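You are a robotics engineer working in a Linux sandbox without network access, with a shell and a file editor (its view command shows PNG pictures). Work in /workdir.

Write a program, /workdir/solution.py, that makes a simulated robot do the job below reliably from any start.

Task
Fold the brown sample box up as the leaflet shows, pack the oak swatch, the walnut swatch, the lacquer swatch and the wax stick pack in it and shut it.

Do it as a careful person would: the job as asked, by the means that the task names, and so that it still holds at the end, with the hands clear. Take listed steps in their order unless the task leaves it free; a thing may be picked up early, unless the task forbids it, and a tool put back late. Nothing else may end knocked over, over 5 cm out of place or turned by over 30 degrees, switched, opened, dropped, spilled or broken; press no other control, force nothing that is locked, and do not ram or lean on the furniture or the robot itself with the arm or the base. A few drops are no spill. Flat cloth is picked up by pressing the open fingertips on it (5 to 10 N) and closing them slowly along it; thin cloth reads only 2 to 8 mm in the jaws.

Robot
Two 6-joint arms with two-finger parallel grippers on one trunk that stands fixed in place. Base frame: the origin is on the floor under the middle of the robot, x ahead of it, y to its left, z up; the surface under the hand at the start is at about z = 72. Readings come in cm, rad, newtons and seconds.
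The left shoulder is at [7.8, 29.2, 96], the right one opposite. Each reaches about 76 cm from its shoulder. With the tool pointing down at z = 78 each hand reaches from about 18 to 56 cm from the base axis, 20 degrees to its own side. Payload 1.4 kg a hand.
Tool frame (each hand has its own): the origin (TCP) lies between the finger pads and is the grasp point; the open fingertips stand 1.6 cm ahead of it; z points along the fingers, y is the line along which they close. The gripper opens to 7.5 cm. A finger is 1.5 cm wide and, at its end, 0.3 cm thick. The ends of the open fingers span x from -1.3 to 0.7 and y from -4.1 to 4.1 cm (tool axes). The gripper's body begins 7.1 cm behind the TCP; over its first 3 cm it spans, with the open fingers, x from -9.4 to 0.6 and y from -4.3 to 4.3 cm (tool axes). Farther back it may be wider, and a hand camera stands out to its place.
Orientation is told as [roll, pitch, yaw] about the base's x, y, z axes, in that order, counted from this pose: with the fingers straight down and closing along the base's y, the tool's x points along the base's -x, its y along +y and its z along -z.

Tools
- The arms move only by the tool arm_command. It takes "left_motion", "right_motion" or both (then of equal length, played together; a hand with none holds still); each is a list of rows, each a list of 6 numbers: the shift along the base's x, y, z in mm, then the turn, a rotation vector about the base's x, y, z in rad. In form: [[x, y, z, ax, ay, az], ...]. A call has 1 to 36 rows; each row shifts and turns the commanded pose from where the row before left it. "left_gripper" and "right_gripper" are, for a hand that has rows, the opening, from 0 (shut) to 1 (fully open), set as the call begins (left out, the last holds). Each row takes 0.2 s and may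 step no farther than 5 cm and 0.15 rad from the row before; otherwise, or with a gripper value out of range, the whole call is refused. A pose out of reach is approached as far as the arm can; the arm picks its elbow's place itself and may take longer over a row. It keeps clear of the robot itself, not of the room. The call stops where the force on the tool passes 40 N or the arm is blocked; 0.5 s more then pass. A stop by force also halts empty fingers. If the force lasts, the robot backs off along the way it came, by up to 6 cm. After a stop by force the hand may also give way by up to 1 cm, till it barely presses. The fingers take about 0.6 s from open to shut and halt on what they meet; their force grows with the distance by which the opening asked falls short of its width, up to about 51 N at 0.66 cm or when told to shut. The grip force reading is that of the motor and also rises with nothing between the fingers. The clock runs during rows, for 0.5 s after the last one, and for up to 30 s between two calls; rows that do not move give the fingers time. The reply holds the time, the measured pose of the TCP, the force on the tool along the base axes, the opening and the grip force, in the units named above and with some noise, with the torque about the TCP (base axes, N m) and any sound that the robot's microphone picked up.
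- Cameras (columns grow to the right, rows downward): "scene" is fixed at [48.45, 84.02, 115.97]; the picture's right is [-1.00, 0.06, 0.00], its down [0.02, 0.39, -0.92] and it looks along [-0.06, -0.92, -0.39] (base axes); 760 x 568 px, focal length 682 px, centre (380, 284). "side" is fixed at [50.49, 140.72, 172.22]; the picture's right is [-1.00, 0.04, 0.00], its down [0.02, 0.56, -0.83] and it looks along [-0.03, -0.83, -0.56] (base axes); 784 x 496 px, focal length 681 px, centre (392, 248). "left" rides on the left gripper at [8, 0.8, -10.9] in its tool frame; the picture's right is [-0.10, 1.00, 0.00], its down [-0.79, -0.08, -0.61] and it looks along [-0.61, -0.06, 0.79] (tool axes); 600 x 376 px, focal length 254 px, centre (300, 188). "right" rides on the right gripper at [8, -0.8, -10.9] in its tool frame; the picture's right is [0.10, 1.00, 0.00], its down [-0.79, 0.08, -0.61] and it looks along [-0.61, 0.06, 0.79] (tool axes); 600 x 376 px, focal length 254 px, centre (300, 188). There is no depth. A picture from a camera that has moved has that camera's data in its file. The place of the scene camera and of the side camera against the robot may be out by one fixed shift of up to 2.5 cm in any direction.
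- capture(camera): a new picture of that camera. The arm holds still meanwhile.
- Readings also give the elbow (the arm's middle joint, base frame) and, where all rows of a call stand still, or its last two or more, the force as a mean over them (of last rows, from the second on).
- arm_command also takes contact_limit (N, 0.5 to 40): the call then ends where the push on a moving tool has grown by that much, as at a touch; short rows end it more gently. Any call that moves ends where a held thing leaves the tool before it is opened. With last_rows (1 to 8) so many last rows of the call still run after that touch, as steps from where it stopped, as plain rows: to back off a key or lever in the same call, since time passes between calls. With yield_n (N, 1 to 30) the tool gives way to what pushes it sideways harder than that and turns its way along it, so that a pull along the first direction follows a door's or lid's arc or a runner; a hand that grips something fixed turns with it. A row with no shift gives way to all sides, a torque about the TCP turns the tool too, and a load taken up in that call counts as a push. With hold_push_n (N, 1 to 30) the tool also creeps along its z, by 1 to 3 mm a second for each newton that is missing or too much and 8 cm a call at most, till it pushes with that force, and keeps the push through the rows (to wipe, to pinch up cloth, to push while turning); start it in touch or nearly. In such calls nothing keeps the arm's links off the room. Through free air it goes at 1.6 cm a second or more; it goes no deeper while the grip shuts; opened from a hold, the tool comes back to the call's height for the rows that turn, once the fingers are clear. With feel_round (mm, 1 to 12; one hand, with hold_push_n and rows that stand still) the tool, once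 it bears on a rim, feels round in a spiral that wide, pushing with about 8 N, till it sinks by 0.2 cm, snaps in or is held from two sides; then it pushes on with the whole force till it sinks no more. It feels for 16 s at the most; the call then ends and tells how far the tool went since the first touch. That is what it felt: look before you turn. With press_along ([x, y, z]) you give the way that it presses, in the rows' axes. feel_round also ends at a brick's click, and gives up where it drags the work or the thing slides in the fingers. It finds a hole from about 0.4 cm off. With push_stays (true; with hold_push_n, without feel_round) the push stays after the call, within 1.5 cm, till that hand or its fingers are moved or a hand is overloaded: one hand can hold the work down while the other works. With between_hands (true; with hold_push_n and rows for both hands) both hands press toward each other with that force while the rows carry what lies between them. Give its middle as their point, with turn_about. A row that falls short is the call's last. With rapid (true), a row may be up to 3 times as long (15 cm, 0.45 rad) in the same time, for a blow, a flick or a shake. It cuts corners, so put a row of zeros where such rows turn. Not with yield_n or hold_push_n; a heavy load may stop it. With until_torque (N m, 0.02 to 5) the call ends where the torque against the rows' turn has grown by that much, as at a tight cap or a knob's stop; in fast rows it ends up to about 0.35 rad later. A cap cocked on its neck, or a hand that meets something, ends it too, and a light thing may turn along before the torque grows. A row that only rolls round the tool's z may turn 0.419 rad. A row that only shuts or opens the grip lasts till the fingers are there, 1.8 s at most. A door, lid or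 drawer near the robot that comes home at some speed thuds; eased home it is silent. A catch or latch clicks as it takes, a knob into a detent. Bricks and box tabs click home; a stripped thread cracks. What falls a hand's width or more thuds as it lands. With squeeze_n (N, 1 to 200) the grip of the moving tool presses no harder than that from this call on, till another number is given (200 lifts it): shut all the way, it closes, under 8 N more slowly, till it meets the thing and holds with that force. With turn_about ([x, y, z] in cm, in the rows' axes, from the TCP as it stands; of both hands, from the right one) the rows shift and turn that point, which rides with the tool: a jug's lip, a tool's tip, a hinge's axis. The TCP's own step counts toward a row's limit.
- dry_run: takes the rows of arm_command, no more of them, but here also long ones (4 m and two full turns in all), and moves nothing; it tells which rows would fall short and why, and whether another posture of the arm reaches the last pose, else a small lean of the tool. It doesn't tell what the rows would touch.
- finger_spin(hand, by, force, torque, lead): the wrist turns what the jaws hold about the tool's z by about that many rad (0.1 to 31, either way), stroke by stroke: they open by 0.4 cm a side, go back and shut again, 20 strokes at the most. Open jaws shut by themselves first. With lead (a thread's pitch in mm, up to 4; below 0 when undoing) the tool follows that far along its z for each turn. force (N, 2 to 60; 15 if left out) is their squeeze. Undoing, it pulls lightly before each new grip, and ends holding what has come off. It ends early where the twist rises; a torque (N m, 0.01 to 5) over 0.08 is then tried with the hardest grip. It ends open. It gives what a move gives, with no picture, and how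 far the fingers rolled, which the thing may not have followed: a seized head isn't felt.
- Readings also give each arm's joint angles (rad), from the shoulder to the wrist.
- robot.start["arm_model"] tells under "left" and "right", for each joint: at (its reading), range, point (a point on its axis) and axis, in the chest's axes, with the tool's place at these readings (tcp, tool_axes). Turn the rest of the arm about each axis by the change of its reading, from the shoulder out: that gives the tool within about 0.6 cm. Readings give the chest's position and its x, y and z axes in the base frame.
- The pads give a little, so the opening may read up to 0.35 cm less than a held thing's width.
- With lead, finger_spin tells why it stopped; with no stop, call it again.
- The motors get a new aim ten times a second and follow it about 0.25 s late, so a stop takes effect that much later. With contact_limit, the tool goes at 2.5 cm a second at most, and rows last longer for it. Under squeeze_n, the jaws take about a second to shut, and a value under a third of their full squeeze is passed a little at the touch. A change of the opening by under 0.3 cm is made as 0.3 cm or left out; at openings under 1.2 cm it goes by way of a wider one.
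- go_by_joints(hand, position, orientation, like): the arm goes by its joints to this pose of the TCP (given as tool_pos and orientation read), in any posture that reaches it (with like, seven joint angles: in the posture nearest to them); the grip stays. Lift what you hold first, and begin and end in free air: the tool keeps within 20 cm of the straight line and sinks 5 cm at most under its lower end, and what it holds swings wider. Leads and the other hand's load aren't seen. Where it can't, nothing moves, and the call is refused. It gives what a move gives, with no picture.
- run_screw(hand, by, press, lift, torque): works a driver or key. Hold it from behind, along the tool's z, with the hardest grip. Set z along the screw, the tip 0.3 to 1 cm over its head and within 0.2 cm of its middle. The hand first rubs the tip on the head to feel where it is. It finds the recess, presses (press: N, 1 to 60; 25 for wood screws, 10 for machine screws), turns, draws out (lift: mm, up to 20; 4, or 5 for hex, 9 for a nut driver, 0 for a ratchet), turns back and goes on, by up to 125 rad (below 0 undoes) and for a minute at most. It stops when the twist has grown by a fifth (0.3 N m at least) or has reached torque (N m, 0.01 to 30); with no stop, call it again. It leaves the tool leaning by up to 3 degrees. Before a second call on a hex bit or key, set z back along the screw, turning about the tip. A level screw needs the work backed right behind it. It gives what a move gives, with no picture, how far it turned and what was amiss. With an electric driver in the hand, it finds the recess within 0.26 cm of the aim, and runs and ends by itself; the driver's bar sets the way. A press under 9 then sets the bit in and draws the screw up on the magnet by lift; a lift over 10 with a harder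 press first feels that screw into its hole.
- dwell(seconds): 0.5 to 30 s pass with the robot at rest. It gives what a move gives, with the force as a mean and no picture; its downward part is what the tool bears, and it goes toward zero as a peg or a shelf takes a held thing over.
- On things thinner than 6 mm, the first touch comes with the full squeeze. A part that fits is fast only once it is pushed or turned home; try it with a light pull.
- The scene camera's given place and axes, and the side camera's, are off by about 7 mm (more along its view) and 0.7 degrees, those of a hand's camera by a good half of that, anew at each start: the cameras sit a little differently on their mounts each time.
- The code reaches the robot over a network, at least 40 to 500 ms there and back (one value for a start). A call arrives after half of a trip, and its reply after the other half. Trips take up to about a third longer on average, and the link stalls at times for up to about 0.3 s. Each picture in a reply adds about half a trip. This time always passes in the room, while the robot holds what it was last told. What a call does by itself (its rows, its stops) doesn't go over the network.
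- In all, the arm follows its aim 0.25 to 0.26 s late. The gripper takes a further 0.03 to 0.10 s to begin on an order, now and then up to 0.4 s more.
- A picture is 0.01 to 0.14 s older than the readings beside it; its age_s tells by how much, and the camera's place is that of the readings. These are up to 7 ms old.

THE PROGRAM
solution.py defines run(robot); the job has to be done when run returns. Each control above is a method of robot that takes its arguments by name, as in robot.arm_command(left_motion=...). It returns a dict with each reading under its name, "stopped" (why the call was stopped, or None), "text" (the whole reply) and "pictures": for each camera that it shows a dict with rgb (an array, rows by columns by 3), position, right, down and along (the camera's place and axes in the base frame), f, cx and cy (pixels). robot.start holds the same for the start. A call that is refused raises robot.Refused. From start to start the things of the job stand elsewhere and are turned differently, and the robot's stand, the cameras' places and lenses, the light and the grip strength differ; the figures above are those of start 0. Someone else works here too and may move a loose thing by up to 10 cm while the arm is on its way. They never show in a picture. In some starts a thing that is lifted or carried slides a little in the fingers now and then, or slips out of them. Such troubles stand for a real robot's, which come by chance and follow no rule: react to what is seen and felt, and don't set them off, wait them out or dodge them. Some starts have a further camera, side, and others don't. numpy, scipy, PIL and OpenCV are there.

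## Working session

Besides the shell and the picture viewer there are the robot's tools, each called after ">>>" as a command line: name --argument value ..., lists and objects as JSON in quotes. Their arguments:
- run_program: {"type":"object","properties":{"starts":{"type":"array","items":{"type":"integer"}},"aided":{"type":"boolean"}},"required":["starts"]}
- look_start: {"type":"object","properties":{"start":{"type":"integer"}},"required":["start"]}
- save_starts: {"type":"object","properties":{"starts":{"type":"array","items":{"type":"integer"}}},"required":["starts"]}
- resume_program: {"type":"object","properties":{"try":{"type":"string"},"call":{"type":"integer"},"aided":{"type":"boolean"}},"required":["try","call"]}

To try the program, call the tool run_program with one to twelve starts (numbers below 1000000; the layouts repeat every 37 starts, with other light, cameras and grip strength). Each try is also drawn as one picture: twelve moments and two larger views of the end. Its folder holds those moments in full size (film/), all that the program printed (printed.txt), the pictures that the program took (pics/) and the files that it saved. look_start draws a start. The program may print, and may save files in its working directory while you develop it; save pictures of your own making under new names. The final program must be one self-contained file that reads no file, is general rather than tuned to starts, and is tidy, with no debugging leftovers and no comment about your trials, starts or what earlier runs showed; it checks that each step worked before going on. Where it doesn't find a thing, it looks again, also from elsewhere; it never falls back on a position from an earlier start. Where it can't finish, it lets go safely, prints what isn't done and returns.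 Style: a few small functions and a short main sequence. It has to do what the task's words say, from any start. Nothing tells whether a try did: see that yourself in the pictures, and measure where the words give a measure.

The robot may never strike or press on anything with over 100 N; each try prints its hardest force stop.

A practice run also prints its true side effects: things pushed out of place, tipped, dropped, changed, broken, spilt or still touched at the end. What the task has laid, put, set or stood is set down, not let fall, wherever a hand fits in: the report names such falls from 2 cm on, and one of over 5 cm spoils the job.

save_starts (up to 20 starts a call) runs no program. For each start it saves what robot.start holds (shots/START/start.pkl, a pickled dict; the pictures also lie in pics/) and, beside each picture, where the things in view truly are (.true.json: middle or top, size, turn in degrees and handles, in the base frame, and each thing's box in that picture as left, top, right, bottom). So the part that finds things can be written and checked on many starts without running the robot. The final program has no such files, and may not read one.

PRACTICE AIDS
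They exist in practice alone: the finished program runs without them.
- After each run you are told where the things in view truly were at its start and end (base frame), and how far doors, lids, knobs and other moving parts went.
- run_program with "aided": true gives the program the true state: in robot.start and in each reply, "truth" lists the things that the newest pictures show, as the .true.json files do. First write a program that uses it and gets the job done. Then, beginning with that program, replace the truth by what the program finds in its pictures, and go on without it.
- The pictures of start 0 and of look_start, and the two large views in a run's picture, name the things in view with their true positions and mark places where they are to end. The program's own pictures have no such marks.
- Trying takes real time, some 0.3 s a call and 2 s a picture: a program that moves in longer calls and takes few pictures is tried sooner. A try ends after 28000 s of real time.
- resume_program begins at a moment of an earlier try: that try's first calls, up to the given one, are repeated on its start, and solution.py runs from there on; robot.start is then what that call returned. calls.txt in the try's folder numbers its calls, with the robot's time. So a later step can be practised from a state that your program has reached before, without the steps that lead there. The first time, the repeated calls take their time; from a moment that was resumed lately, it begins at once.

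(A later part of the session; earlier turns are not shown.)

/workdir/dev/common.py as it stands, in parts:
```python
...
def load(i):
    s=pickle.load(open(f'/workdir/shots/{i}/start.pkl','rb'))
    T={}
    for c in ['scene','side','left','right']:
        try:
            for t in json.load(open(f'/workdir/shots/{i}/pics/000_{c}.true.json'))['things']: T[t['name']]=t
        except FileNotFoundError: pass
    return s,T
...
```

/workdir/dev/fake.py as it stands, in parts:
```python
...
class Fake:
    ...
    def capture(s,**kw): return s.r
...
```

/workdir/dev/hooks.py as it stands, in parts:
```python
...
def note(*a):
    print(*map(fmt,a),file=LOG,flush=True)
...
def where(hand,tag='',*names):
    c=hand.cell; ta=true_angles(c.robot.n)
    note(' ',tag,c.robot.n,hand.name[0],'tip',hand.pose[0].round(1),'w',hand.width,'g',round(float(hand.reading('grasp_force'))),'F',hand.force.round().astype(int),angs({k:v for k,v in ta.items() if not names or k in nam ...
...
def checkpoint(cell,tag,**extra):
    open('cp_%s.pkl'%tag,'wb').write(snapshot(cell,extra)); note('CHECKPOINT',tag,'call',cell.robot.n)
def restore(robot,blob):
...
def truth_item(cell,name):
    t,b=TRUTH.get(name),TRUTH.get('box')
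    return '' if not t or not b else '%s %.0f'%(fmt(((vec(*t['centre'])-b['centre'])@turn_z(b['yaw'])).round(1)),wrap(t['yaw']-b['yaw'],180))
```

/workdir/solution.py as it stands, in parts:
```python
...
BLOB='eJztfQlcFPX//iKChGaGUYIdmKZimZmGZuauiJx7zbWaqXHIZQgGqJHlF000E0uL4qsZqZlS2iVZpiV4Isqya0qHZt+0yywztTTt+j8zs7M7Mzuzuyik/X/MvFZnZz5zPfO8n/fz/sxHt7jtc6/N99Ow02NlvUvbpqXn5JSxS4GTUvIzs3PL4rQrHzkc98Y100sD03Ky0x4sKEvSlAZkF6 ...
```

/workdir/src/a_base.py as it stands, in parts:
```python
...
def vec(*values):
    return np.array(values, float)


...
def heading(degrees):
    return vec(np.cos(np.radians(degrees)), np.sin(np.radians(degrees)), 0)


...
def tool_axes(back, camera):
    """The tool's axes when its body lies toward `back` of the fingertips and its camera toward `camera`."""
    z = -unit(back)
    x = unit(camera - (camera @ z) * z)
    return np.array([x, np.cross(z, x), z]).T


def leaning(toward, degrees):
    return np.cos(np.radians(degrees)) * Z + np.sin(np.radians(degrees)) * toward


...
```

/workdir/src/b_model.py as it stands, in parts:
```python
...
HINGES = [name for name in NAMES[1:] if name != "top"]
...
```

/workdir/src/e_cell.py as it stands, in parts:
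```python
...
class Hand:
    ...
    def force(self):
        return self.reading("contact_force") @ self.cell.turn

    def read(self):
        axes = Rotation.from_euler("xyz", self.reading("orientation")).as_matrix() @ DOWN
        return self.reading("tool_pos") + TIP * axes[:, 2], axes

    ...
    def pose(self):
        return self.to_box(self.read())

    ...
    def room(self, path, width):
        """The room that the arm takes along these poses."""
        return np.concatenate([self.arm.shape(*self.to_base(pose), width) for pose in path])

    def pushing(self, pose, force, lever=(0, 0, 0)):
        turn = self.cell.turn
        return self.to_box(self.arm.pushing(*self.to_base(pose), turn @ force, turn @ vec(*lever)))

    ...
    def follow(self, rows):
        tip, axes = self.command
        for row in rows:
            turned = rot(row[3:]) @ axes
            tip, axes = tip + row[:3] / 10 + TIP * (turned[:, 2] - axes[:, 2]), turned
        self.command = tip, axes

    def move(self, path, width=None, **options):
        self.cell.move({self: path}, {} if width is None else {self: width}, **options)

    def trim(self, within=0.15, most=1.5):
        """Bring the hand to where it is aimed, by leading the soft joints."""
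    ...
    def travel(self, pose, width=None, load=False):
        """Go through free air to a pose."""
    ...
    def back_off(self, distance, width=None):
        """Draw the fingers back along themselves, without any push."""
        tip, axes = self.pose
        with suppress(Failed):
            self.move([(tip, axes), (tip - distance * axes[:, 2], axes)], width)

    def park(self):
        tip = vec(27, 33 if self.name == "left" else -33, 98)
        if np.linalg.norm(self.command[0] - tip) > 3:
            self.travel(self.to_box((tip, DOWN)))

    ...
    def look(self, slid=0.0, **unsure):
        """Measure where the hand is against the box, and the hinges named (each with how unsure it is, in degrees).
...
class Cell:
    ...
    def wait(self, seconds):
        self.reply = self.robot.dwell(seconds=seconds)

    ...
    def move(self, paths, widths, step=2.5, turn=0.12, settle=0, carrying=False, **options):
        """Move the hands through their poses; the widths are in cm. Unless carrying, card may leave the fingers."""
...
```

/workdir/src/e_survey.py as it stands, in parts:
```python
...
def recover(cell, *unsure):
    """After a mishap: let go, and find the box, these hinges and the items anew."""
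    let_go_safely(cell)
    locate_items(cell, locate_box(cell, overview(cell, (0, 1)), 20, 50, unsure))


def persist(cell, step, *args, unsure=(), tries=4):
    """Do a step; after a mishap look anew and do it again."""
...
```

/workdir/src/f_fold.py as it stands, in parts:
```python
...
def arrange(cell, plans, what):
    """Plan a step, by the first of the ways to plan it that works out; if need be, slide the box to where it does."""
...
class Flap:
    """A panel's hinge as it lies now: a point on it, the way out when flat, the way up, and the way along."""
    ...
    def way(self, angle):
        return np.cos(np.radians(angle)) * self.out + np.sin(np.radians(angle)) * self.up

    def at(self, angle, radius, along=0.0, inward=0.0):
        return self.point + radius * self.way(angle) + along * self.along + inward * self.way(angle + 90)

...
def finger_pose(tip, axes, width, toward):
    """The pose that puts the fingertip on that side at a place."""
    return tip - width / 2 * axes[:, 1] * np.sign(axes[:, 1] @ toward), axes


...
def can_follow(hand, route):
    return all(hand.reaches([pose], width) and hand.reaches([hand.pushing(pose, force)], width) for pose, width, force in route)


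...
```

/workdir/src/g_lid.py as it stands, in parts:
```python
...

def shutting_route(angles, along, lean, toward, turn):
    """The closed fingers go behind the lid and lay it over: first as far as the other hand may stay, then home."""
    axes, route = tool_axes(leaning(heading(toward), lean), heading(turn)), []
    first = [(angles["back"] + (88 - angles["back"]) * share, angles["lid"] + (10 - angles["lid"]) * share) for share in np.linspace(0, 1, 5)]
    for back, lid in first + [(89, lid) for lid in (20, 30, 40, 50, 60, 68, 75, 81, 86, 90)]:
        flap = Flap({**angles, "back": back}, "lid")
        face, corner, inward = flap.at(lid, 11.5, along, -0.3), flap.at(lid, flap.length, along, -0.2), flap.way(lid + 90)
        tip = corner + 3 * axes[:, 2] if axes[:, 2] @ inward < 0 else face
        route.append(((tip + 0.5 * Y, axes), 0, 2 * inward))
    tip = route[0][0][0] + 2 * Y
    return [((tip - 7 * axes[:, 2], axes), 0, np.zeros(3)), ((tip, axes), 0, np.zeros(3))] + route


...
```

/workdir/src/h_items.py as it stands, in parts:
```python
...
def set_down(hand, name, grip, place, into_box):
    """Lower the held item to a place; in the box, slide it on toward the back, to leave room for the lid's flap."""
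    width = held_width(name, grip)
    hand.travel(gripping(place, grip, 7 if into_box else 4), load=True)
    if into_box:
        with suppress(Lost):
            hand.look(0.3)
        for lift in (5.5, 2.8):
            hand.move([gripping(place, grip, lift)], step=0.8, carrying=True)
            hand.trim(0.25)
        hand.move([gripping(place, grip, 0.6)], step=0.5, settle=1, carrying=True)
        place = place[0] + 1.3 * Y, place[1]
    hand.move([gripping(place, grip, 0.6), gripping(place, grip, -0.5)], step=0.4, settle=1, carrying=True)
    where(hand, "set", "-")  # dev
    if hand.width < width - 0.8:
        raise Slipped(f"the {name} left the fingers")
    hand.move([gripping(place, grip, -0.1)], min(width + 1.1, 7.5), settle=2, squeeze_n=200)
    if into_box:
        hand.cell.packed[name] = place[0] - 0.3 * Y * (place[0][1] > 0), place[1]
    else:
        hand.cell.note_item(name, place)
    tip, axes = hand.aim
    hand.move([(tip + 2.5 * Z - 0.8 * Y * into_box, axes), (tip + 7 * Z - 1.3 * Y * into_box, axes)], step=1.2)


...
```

```bash
cd /workdir && ls runs/060_start17 runs/060_start17/film | head -40; ls start0/pics; grep -h -i -e heard -e click runs/060_start17/log.txt | head; python3 - <<'E'
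import json
t=json.load(open('/workdir/shots/17/pics/000_scene.true.json'))
for x in (t if isinstance(t,list) else t.get('things',t)): print(x)
E
```

```text
runs/060_start17:
calls.txt
cp_shut.pkl
cps.pkl
film
film.png
hist.pkl
log.txt
looks.pkl
pics
printed.txt
solution.py

runs/060_start17/film:
00_2000s.png
01_2000s.png
02_2112s.png
03_2112s.png
04_2112s.png
05_2112s.png
06_2145s.png
07_2145s.png
08_2145s.png
09_2145s.png
10_2145s.png
11_2145s.png
000_left.json
000_left.png
000_right.json
000_right.png
000_scene.json
000_scene.png
000_side.json
000_side.png
{'name': 'brown sample box', 'centre': [38.3, -12.4, 72.1], 'size': [17.3, 15.3, 0.3], 'yaw': -134.0, 'tilt': 0, 'foot_top_z': [72.0, 72.3], 'box': [380, 285, 498, 336]}
{'name': 'oak swatch', 'centre': [55.4, 20.8, 72.9], 'size': [4.5, 5.5, 1.9], 'yaw': 96.0, 'tilt': 0, 'foot_top_z': [72.0, 73.9], 'box': [348, 387, 391, 417]}
{'name': 'brown sample box inside', 'top': [38.4, -12.6, 72.3], 'size': [14.6, 11.6], 'yaw': -134.0}
{'name': 'walnut swatch', 'centre': [44.4, 15.7, 72.9], 'size': [4.5, 5.5, 1.9], 'yaw': 167.0, 'tilt': 0, 'foot_top_z': [72.0, 73.9], 'box': [420, 366, 451, 395]}
{'name': 'lacquer swatch', 'centre': [75.2, 20.5, 72.9], 'size': [4.5, 5.5, 1.9], 'yaw': 99.0, 'tilt': 0, 'foot_top_z': [72.0, 73.9], 'box': [213, 393, 255, 424]}
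{'name': 'wax stick pack', 'centre': [66.4, 8.3, 72.9], 'size': [4.0, 5.6, 1.8], 'yaw': 107.0, 'tilt': 0, 'foot_top_z': [72.0, 73.8], 'box': [272, 352, 313, 379]}
{'name': 'brown sample box front wall', 'centre': [31.1, -5.4, 72.1], 'moves': 'turns', 'axis': [0.7, 0.72, 0.0], 'pivot': [32.8, -7.1, 72.1], 'now': -0.0, 'shut_open': [90.0, 0.0], 'box': [450, 304, 521, 344]}
{'name': 'brown sample box wall top', 'centre': [29.2, -3.6, 72.1], 'moves': 'turns', 'axis': [0.7, 0.72, 0.0], 'pivot': [29.4, -3.8, 72.1], 'now': -0.0, 'shut_open': [90.0, 0.0], 'box': [474, 311, 522, 345]}
{'name': 'brown sample box right front ear', 'centre': [23.3, -13.2, 72.1], 'handles': [[21.9, -11.3, 72.1]], 'moves': 'turns', 'axis': [0.7, 0.72, 0.0], 'pivot': [25.3, -15.3, 72.1], 'now': -0.0, 'shut_open': [90.0, 0.0], 'box': [498, 296, 533, 312]}
{'name': 'brown sample box right side', 'centre': [30.6, -20.3, 72.1], 'moves': 'turns', 'axis': [-0.72, 0.7, 0.0], 'pivot': [32.2, -18.6, 72.1], 'now': 0.0, 'shut_open': [90.0, 0.0], 'box': [434, 278, 508, 304]}
{'name': 'brown sample box inner wall', 'centre': [27.3, -1.7, 72.1], 'handles': [[26.2, -0.7, 72.1]], 'moves': 'turns', 'axis': [0.7, 0.72, 0.0], 'pivot': [28.9, -3.3, 72.1], 'now': 0.0, 'shut_open': [90.0, 0.0], 'box': [477, 312, 544, 352]}
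{'name': 'brown sample box left front ear', 'centre': [38.6, 2.6, 72.1], 'handles': [[36.3, 3.5, 72.1]], 'moves': 'turns', 'axis': [0.7, 0.72, 0.0], 'pivot': [40.8, 0.6, 72.1], 'now': -0.0, 'shut_open': [90.0, 0.0], 'box': [434, 336, 476, 353]}
{'name': 'brown sample box left side', 'centre': [46.0, -4.5, 72.1], 'moves': 'turns', 'axis': [0.72, -0.7, 0.0], 'pivot': [44.3, -6.2, 72.1], 'now': 0.0, 'shut_open': [90.0, 0.0], 'box': [366, 314, 448, 346]}
{'name': 'brown sample box back wall', 'centre': [45.5, -19.4, 72.1], 'moves': 'turns', 'axis': [-0.7, -0.72, 0.0], 'pivot': [43.8, -17.8, 72.1], 'now': -0.0, 'shut_open': [90.0, 0.0], 'box': [361, 279, 431, 314]}
{'name': 'brown sample box right back ear', 'centre': [37.8, -27.3, 72.1], 'handles': [[39.5, -28.4, 72.1]], 'moves': 'turns', 'axis': [-0.7, -0.72, 0.0], 'pivot': [35.8, -25.5, 72.1], 'now': 0.0, 'shut_open': [90.0, 0.0], 'box': [413, 274, 445, 285]}
{'name': 'brown sample box left back ear', 'centre': [53.1, -11.5, 72.1], 'handles': [[53.9, -13.6, 72.1]], 'moves': 'turns', 'axis': [-0.7, -0.72, 0.0], 'pivot': [51.2, -9.6, 72.1], 'now': 0.0, 'shut_open': [90.0, 0.0], 'box': [348, 307, 380, 322]}
```

View /workdir/runs/060_start17/film.png

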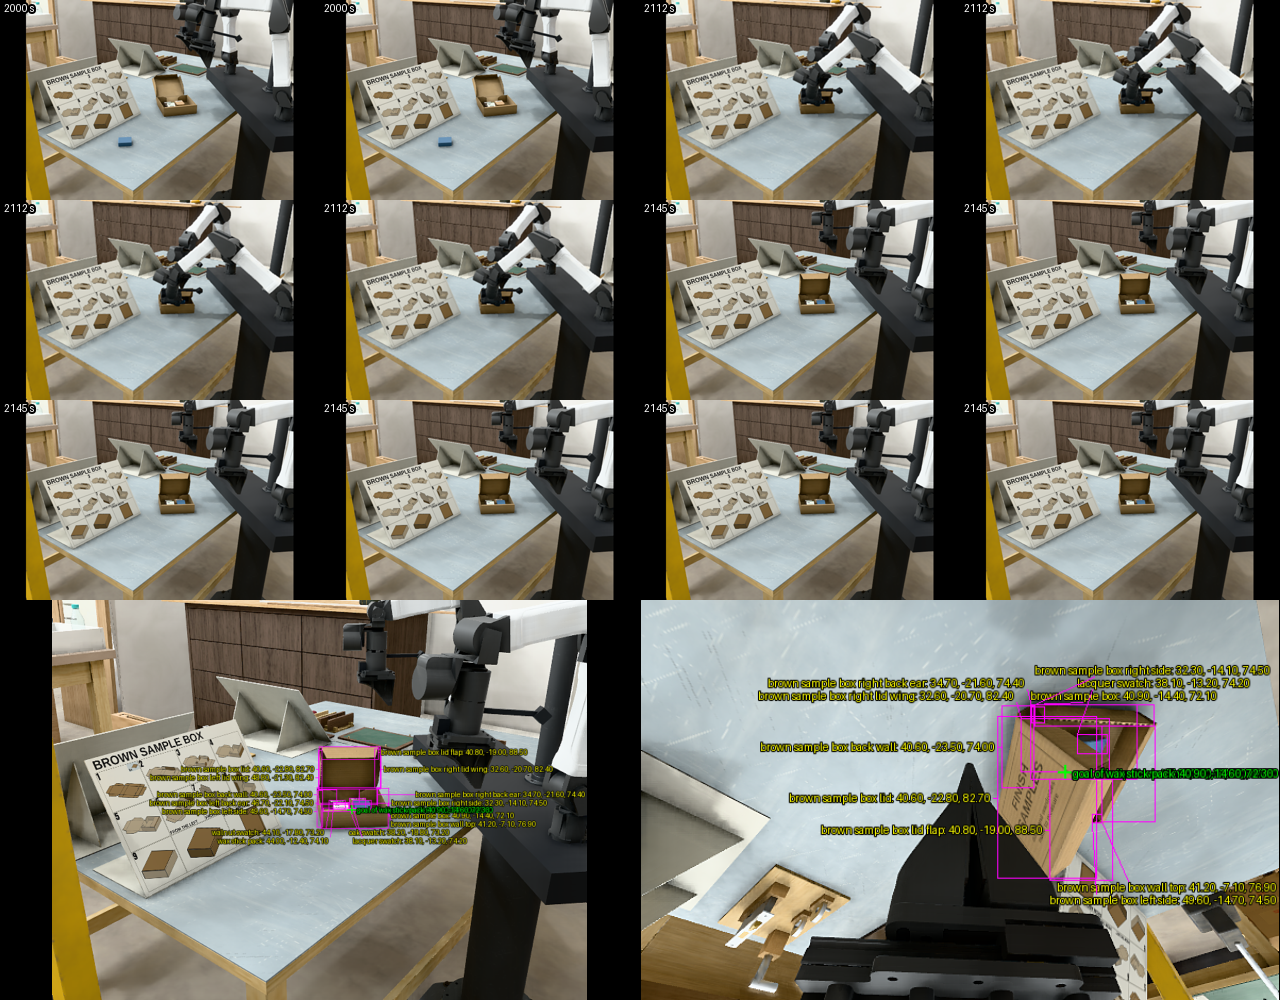

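```bash
cd /workdir
grep -v trim runs/052_start17/log.txt | grep -e '---' -e look -e held -e CHECK | cut -c1-150; cat dev/x9.py dev/x10.py
```

```text
--- pinch wingL right 1.5 1
look 540 r [99,120] off [0.6,1.3,-0.2] [2.6,0.4,-0.9] boxerr [-0.2,0.9] -2.6 wingL 21/20
  held 549 r tip [-7.2,20.2,1.4] w 3.12 g 18 F [-1,1,14] wingL=61 boxerr [0.5,0.6] -4.6
look 552 r [111,145] off [0.8,1.3,-0.2] [2.5,0.2,-0.8] boxerr [-0.5,0.8] -2.7 wingL 30/34
--- roll wingL 143.38 right 1.5 -15 1
look 554 r [114,121] off [0.7,1.2,0.0] [0.9,-0.7,-0.9] boxerr [-0.6,0.9] -3.0 wingL 31/34
look 565 r [50,65] off [0.7,1.2,0.2] [0.7,0.5,-0.9] boxerr [-0.1,1.7] -4.1 wingL 71/70
--- arrange wingL (34, -13) -190
--- steer sideR right 11 -3 0 1
look 567 r [23,88] off [1.0,0.8,-0.5] [-1.5,2.5,-3.0] boxerr [1.0,-3.3] -2.8 sideR 92/92
look 578 r [30,101] off [0.9,0.7,-0.6] [-2.1,2.8,-3.1] boxerr [1.1,-1.8] -3.1
--- steer sideR right 11 3 0 1
look 580 r [96,173] off [0.8,0.1,-0.9] [-2.7,0.8,-3.5] boxerr [1.2,-0.7] -3.6 sideR 93/92
look 590 r [87,164] off [0.6,0.1,-0.9] [-3.0,-0.0,-3.8] boxerr [1.2,-1.2] -3.0
--- steer sideR right 11 3 0 1
look 592 r [90,181] off [0.7,-0.1,-0.9] [-2.1,0.4,-3.7] boxerr [1.1,-0.8] -2.9 sideR 96/92
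look 601 r [79,146] off [0.5,-0.1,-0.8] [-3.1,0.4,-3.9] boxerr [1.1,-1.5] -2.8
--- steer sideR right 11 3 0 1
look 603 r [88,180] off [0.6,-0.4,-0.9] [-1.9,0.6,-3.9] boxerr [1.0,-1.1] -2.7 sideR 96/92
look 614 r [84,158] off [0.4,-0.4,-0.9] [-2.8,0.1,-4.1] boxerr [1.1,-1.6] -2.5
--- press wingL right 161.02 1.5 1
look 616 r [134,157] off [0.7,-0.8,-0.2] [2.9,0.7,-3.0] boxerr [1.2,-0.7] -0.6 wingL 67/70
  held 629 r tip [-3.9,20.8,0.5] w 3.04 g 0 F [0,0,23] wingL=156 boxerr [1.1,-0.8] -0.6
look 634 r [77,130] off [0.7,-0.8,-0.3] [2.2,0.8,-3.0] boxerr [1.3,-0.8] -0.0 wingL 82/94
--- pinch tuck right 0 1
look 636 r [99,127] off [0.9,-0.7,-0.2] [2.8,-0.2,-3.2] boxerr [0.8,-1.0] -0.4 tuck -3/1
  held 645 r tip [-0.6,26.8,1.6] w 3.49 g 20 F [0,4,28] tuck=43 boxerr [0.7,-1.4] -0.4
look 648 r [101,131] off [0.9,-0.7,0.0] [2.1,-0.2,-3.2] boxerr [0.5,-1.2] -0.3 tuck 28/25
--- roll tuck 150.95 right -5 30 1
look 650 r [106,127] off [0.9,-0.7,0.6] [4.2,-0.7,-2.8] boxerr [0.8,-1.1] 0.4 tuck 24/25
  held 658 r tip [-6.2,24.3,2.7] w 0.21 g 53 F [-2,-1,7] tuck=152 boxerr [0.1,0.2] 0.4
look 662 r [38,109] off [0.9,-0.6,-0.9] [2.1,1.5,-3.1] boxerr [-2.3,-1.6] -4.0 tuck 100/91
--- press tuck right 176.27 0 1
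look 664 r [54,75] off [0.5,-0.9,-0.5] [3.2,1.0,-1.6] boxerr [-0.4,-1.0] -1.4 tuck 91/91
  held 677 r tip [-0.4,22.6,0.0] w 2.59 g 1 F [0,0,18] tuck=172 boxerr [-0.4,-0.8] -1.4
look 682 r [114,184] off [0.4,-0.9,-0.5] [2.8,-0.1,-1.6] boxerr [-0.1,-1.0] -1.5 tuck 108/104
--- arrange wingR (37, -13) -170
--- steer sideR right 11 3 0 1
look 684 r [88,144] off [0.0,-0.9,-0.7] [-1.6,1.0,-2.2] boxerr [0.5,-0.8] -2.6 sideR 92/92
look 694 r [99,156] off [0.0,-0.9,-0.5] [2.4,3.4,-2.0] boxerr [-0.1,-0.2] -0.4
--- steer sideR right 11 3 0 -1
look 696 r [80,121] off [0.2,-0.9,-0.2] [1.2,2.8,-2.5] boxerr [-0.4,-0.0] -1.4 sideR 92/92
look 706 r [87,121] off [0.2,-0.9,-0.2] [1.0,3.2,-2.6] boxerr [-0.8,-0.1] -2.5
--- pinch wingR right 1.5 -1
look 708 r [91,94] off [0.3,-0.7,-0.1] [3.0,-0.2,-1.8] boxerr [-0.7,-0.7] -1.2 wingR -2/1
  held 715 r tip [8.9,21.1,1.2] w 3.38 g 17 F [4,-3,25] wingR=44 boxerr [-2.7,0.1] -5.2
look 718 r [81,86] off [0.2,-0.7,-0.1] [2.9,-0.3,-1.6] boxerr [-0.8,-0.6] -1.8 wingR 15/17
--- pinch wingR right 1.5 1
look 720 r [119,196] off [-0.0,-0.8,-0.3] [3.2,1.4,-1.9] boxerr [-0.5,-0.5] -2.3 wingR 20/17
  held 727 r tip [8.0,20.6,1.0] w 2.66 g 18 F [1,2,25] wingR=73 boxerr [-1.0,-0.9] 0.7
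look 730 r [136,223] off [-0.1,-0.8,-0.2] [2.3,1.3,-2.0] boxerr [-0.5,-0.4] -1.8 wingR 35/39
--- roll wingR 135.62 right 1.5 -15 1
look 732 r [158,231] off [-0.1,-0.9,-0.4] [3.4,2.1,-1.5] boxerr [-0.2,-0.4] -0.7 wingR 36/39
look 736 r [114,174] off [-0.1,-0.9,-0.9] [3.1,1.3,-1.5] boxerr [-0.7,-0.7] -1.5 wingR 41/39
--- roll wingR 135.62 right 4 -15 1
look 738 r [152,218] off [-0.0,-0.9,-0.5] [3.7,1.3,-1.1] boxerr [-0.4,-0.7] -0.8 wingR 36/39
  held 744 r tip [6.1,23.1,1.3] w 0.21 g 54 F [0,-1,2] wingR=133 boxerr [-2.7,-0.3] -5.8
look 748 r [163,251] off [-0.0,-1.0,-0.9] [2.8,-0.1,-1.1] boxerr [-0.5,-0.2] -2.2 wingR 73/79
--- press wingR right 161.02 1.5 1
look 750 r [115,209] off [-0.0,-0.8,-0.6] [3.0,0.2,-1.2] boxerr [-0.7,-0.5] -2.4 wingR 77/79
  held 764 r tip [4.6,20.5,-0.0] w 2.95 g 0 F [0,0,17] wingR=155 boxerr [-0.6,-0.5] -2.4
look 769 r [132,232] off [-0.0,-0.8,-0.8] [1.7,-1.3,-1.2] boxerr [-0.6,-0.5] -2.6 wingR 88/93
CHECKPOINT flaps call 769
def job(robot):
    cell=restore(robot,BLOB); L,R=cell.left,cell.right
    cell.angles.update(front=90,inner=180)
    for d in (vec(3,4,1),vec(2,4,1)):
        with suppress(Failed): R.move([(R.pose[0]+d,R.pose[1])])
    L.back_off(7); L.park(); R.look(slid=1)
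    steer(cell,(34.5,-14),-202)
    for n,p in (('wingL',(1.5,4,-.5)),('tuck',(0,3,-3,5,-5)),('wingR',(1.5,4,-.5))):
        if n=='wingR': steer(cell,(39,-16),-160)
        fold_flap(cell,n,p,enough=72); note('DONE',n)
    checkpoint(cell,'flaps')
    raise_lid(cell)
    checkpoint(cell,'raised')
def job(robot):
    cell=restore(robot,BLOB); L,R=cell.left,cell.right
    raise_lid(cell)
    checkpoint(cell,'raised')
    shut_lid(cell)
```

```bash
cd /workdir && python3 - <<'E'
p='src/g_lid.py'; s=open(p).read()
a=s.index("def shutting_route")
s=s[:a]+'''def on_lid(back, lid, axes, radius=6.3):
    """The open hand with its front finger at the lid's outside; near the end, the rear one is behind the back wall."""
    flap = Flap({**dict.fromkeys(HINGES, 0), "back": back}, "lid")
    inward = flap.way(lid + 90)
    tip = flap.at(lid, flap.length, 0, -0.4) + 3 * axes[:, 2] if back + lid < 75 else flap.at(lid, radius, 0, -0.4)
    return finger_pose(tip + 0.3 * Y, axes, 7.4, -Y), 7.4, 22 / (14 if back + lid < 75 else radius) * inward


def shutting_route(angles, lean, toward, turn):
    """The hand goes behind the lid and lays it over until the tuck flap hangs just before the front wall."""
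    axes = tool_axes(leaning(heading(toward), lean), heading(turn))
    route = [on_lid(angles["back"] + (88 - angles["back"]) * share, angles["lid"] + (10 - angles["lid"]) * share, axes, 11.5)
             for share in np.linspace(0, 1, 6)]
    route += [on_lid(89, lid, axes, radius) for lid, radius in ((20, 9), (30, 7), (42, 6.3), (54, 6.3), (63, 6.3), (70, 6.3))]
    tip = route[0][0][0] + 2 * Y
    return [((tip - 7 * axes[:, 2], axes), 7.4, np.zeros(3)), ((tip, axes), 7.4, np.zeros(3))] + route


def bracing_route(axes):
    """The slightly open fingertips bear on the outer edge of the front wall's top."""
    return [((vec(0, -7.25, 4.9) - back * axes[:, 2], axes), 0.9, vec(0, push / 4, -push)) for back, push in ((7, 0), (1.3, 0), (0, 3), (0, 15))]


def on_tuck(lid, tuck, axes, push, back=0.0):
    flap = Flap({**dict.fromkeys(HINGES, 0), "back": 90, "lid": lid}, "tuck")
    return (flap.at(tuck, 2.5, 0, -0.35) - back * axes[:, 2], axes), 0.9, push * flap.way(tuck + 90)


def plan_shut(cell):
    braces = (tool_axes(leaning(heading(toward), 45), heading(turn)) for toward, turn in product((-90, -70, -110), (0, 180, -25)))
    brace = next((axes for axes in braces if can_follow(cell.left, bracing_route(axes) + [on_tuck(70, 60, axes, 0, 4), on_tuck(70, 105, axes, 6)])), None)
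    for how in product((30, 24), (90, 75), (0, -12, 12)):
        route = shutting_route(cell.angles, *how)
        if brace is not None and can_follow(cell.right, route + [(route[-1][0], 7.4, -15 * Z)]):
            return how, brace


def shut_lid(cell):
    how, brace = arrange(cell, [partial(plan_shut, cell)], "lid")
    note("--- shut", *how, brace[:, 2], brace[:, 0])  # dev
    hand, holder, route = cell.right, cell.left, bracing_route(brace)
    hand.park()
    holder.travel(*route[0][:2])
    holder.look(0.4, back=6)
    holder.move([route[1][0]], step=1.5)
    holder.trim()
    follow(holder, route[2:], "front", step=0.8, settle=1)
    hand.travel(*shutting_route(cell.angles, *how)[0][:2])
    hand.look(0.3, back=6, lid=6)
    route = shutting_route(cell.angles, *how)
    hand.move([route[1][0]])
    hand.trim(0.3)
    follow(hand, route[2:-1], "back lid", step=1.2)
    holder.back_off(6)
    follow(hand, route[-1:], "back lid tuck", step=1.2)
    holder.move([on_tuck(70, cell.angles["tuck"], brace, 0, 4)[0]], step=1.5)
    cell.angles.update(back=90, lid=68)
    with suppress(Lost):
        holder.look(0.3, lid=5, tuck=5)
    tuck_in(cell, route[-1][0][1], brace)


def tuck_in(cell, axes, brace):
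    hand, holder = cell.right, cell.left
    lid, start = cell.angles["lid"], cell.angles["tuck"]
    holder.move([on_tuck(lid, start, brace, 0, 1)[0]], step=1)
    holder.trim(0.2)
    for lid, tuck, push in ((lid, start + 8, 1.5), (lid, 80, 3), (lid, 92, 4.5), (70, 103, 5.5), (73, 105, 5.5), (77, 104, 5.5), (81, 100, 4)):
        (over, _, press), (before, _, force) = on_lid(89, lid, axes), on_tuck(lid, tuck, brace, push)
        cell.move({hand: [hand.pushing(over, press - 0.8 * force[1] * Y)], holder: [holder.pushing(before, force)]}, {}, step=0.5, settle=1)
        where(hand, "tuck", "back", "lid", "tuck")  # dev
        where(holder, "    ", "-")  # dev
    tip = holder.pose[0]
    cell.move({hand: [hand.pushing(over, 2 * press)], holder: [(tip, brace), (tip - 5 * brace[:, 2], brace)]}, {}, step=1)
    where(hand, "left off", "back", "lid", "tuck")  # dev
    over = on_lid(89, 90, axes)[0]
    follow(hand, [(over, 7.4, -force * Z) for force in (7, 11, 15)], "back lid tuck wingR wingL", step=0.8, settle=1)
    cell.wait(30)
    where(hand, "held", "back", "lid", "tuck")  # dev
    cell.angles.update(back=90, lid=90, tuck=88)
    hand.move([over, (over[0] + 0.7 * Y - 8 * axes[:, 2], axes)], step=1)
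    hand.look(1, lid=10, back=4)
'''
open(p,'w').write(s)
p='src/h_items.py'; s=open(p).read()
s=s.replace('''        place = place[0] + 1.3 * Y, place[1]
''','''        place = place[0] + 1.3 * Y * (place[0][1] > 0), place[1]
''').replace("in the box, slide it on toward the back, to leave room for the lid's flap.","in the box's back row, slide it on toward the back to make room.")
open(p,'w').write(s)
E
cat > dev/x13.py <<'E'
def job(robot):
    cell=restore(robot,BLOB); L,R=cell.left,cell.right
    cell.table.free,cell.table.clear=(np.array(t,float) for t in TABLE17); cell.table.fixed=np.clip(6*(1.5-cell.table.clear),0,28)
    cell.angles.update(tuck=25,wingL=94)
    recover(cell)
    persist(cell,fold_flap,'tuck',(0,3,-3,5,-5),62,unsure=['tuck'])
    persist(cell,fold_flap,'wingR',(1.5,4,-.5),95,unsure=['wingR'])
    persist(cell,raise_lid,unsure=['back','lid'])
    checkpoint(cell,'raised')
    for n in ('walnut swatch','oak swatch','wax stick pack'):
        with suppress(Failed): persist(cell,pack,n,tries=2); note('PACKED',truth_item(cell,n))
    checkpoint(cell,'packed')
    with suppress(Lost): shut_lid(cell)
    checkpoint(cell,'shut')
    cell.wait(30); L.park(); R.park(); cell.robot.capture(camera='scene')
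E
python3 - <<'E'
import pickle,base64,zlib
t=pickle.load(open('/workdir/dev/tables.pkl','rb'))[17]
b=base64.b64encode(zlib.compress(pickle.dumps([x.astype('f2') for x in t]))).decode()
open('/workdir/dev/x13.py','a').write("import base64,zlib\nTABLE17=pickle.loads(zlib.decompress(base64.b64decode(%r)))\n"%b)
E
dev/cp 052 648; dev/go x13.py 17 cp.pkl
```

```text
/workdir/runs/052_start17
--- roll tuck 105.08 right 0 0 1
--- arrange wingR (37, -9) -170
--- steer sideR right 11 3 0 1
--- pinch wingR right 1.5 -1
--- roll wingR 126.71 right 1.5 15 -1
--- press wingR right 161.02 1.5 1
--- raise right wingL 1.5 15 1 -35 [4.0,-1.0,0.3] 26 0 -45
CHECKPOINT raised call 724
--- carry walnut swatch left 90 30 1 [-3.2,3.3,0.3] -180
  hazards left 1
PACKED [-4.8,-26.0,0.8] -4
--- carry oak swatch left 90 22 1 [3.2,3.3,0.3] -180
PACKED [-14.9,-32.7,0.8] -75
--- drag wax stick pack left [9.58,-5.41,0.0] 52 90
--- carry wax stick pack left 90 30 1 [-3.2,-2.6,0.3] -180
PACKED [-27.7,-22.1,0.8] -64
CHECKPOINT packed call 774
--- shut 30 90 0 [-0.0,0.71,-0.71] [1.0,0.0,-0.0]
CHECKPOINT shut call 810
END front=90 top=80 fearR=90 sideR=92 inner=179 fearL=90 sideL=89 wingL=94 tuck=25

3.7s
```

>>> resume_program --try "052_start17" --call 648 --aided true

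```text
start 17: the program ran to its end; ended at 2005 s after 319 calls; force stops 0; side effects: none; picture: runs/061_start17/film.png
truly, at the start (base frame, cm): brown sample box middle [38.3, -12.4, 72.1], turned -134.0 degrees; oak swatch middle [55.4, 20.8, 72.9], turned 96.0 degrees; brown sample box inside top [38.4, -12.6, 72.3], turned -134.0 degrees; walnut swatch middle [44.4, 15.7, 72.9], turned 167.0 degrees; lacquer swatch middle [75.2, 20.5, 72.9], turned 99.0 degrees; wax stick pack middle [66.4, 8.3, 72.9], turned 107.0 degrees; brown sample box front wall middle [31.1, -5.4, 72.1], turned to -0.0 degrees (shut 90.0, open 0.0); brown sample box wall top middle [29.2, -3.6, 72.1], turned to -0.0 degrees (shut 90.0, open 0.0); brown sample box right front ear middle [23.3, -13.2, 72.1], turned to -0.0 degrees (shut 90.0, open 0.0); brown sample box right side middle [30.6, -20.3, 72.1], turned to 0.0 degrees (shut 90.0, open 0.0); brown sample box inner wall middle [27.3, -1.7, 72.1], turned to 0.0 degrees (shut 90.0, open 0.0); brown sample box left front ear middle [38.6, 2.6, 72.1], turned to -0.0 degrees (shut 90.0, open 0.0); brown sample box left side middle [46.0, -4.5, 72.1], turned to 0.0 degrees (shut 90.0, open 0.0); brown sample box back wall middle [45.5, -19.4, 72.1], turned to -0.0 degrees (shut 90.0, open 0.0); brown sample box right back ear middle [37.8, -27.3, 72.1], turned to 0.0 degrees (shut 90.0, open 0.0); brown sample box left back ear middle [53.1, -11.5, 72.1], turned to 0.0 degrees (shut 90.0, open 0.0)
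truly, at the end (base frame, cm): brown sample box middle [36.3, -8.0, 72.1], turned -168.0 degrees; oak swatch middle [35.0, -12.8, 73.2], turned 9.0 degrees; brown sample box inside top [36.3, -8.1, 72.3], turned -168.0 degrees; walnut swatch middle [41.4, -11.4, 73.2], turned -167.0 degrees; lacquer swatch middle [75.2, 20.5, 72.9], turned 99.0 degrees; wax stick pack middle [39.2, -6.0, 73.2], turned 11.0 degrees; brown sample box lid flap middle [38.7, -19.2, 91.2], turned to 51.0 degrees (shut 90.0, open 0.0); brown sample box right lid wing middle [30.4, -19.4, 83.3], turned to 92.2 degrees (shut 90.0, open 0.0); brown sample box lid middle [38.7, -19.5, 82.8], turned to 33.2 degrees (shut 90.0, open 0.0); brown sample box left lid wing middle [46.3, -16.1, 83.3], turned to 93.6 degrees (shut 90.0, open 0.0); brown sample box right back ear middle [32.0, -16.5, 74.4], turned to 87.9 degrees (shut 90.0, open 0.0); brown sample box back wall middle [38.2, -17.0, 73.9], turned to 48.8 degrees (shut 90.0, open 0.0); brown sample box right side middle [27.9, -9.7, 74.5], turned to 91.2 degrees (shut 90.0, open 0.0); brown sample box left back ear middle [43.8, -14.1, 74.6], turned to 85.7 degrees (shut 90.0, open 0.0); brown sample box right front ear middle [29.2, -2.0, 74.4], turned to 89.6 degrees (shut 90.0, open 0.0); brown sample box wall top middle [34.8, -0.8, 76.9], turned to 79.3 degrees (shut 90.0, open 0.0)
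truly, parts that move: brown sample box front wall turns from 90 (shut) to 0 (open) degrees: -0 at the start, -0.1 to 90.6 on the way, 89.5 at the end; brown sample box wall top turns from 90 (shut) to 0 (open) degrees: -0 at the start, -0.1 to 80.3 on the way, 79.3 at the end; brown sample box right front ear turns from 90 (shut) to 0 (open) degrees: -0 at the start, -21.2 to 149.4 on the way, 89.6 at the end; brown sample box right side turns from 90 (shut) to 0 (open) degrees: 0 at the start, 0 to 145.4 on the way, 91.2 at the end; brown sample box inner wall turns from 90 (shut) to 0 (open) degrees: 0 at the start, -0.3 to 131.3 on the way, 99.6 at the end; brown sample box left front ear turns from 90 (shut) to 0 (open) degrees: -0 at the start, -34.9 to 132.1 on the way, 89.6 at the end; brown sample box left side turns from 90 (shut) to 0 (open) degrees: 0 at the start, 0 to 149.8 on the way, 88.7 at the end; brown sample box back wall turns from 90 (shut) to 0 (open) degrees: -0 at the start, -1.8 to 90.5 on the way, 48.8 at the end
```

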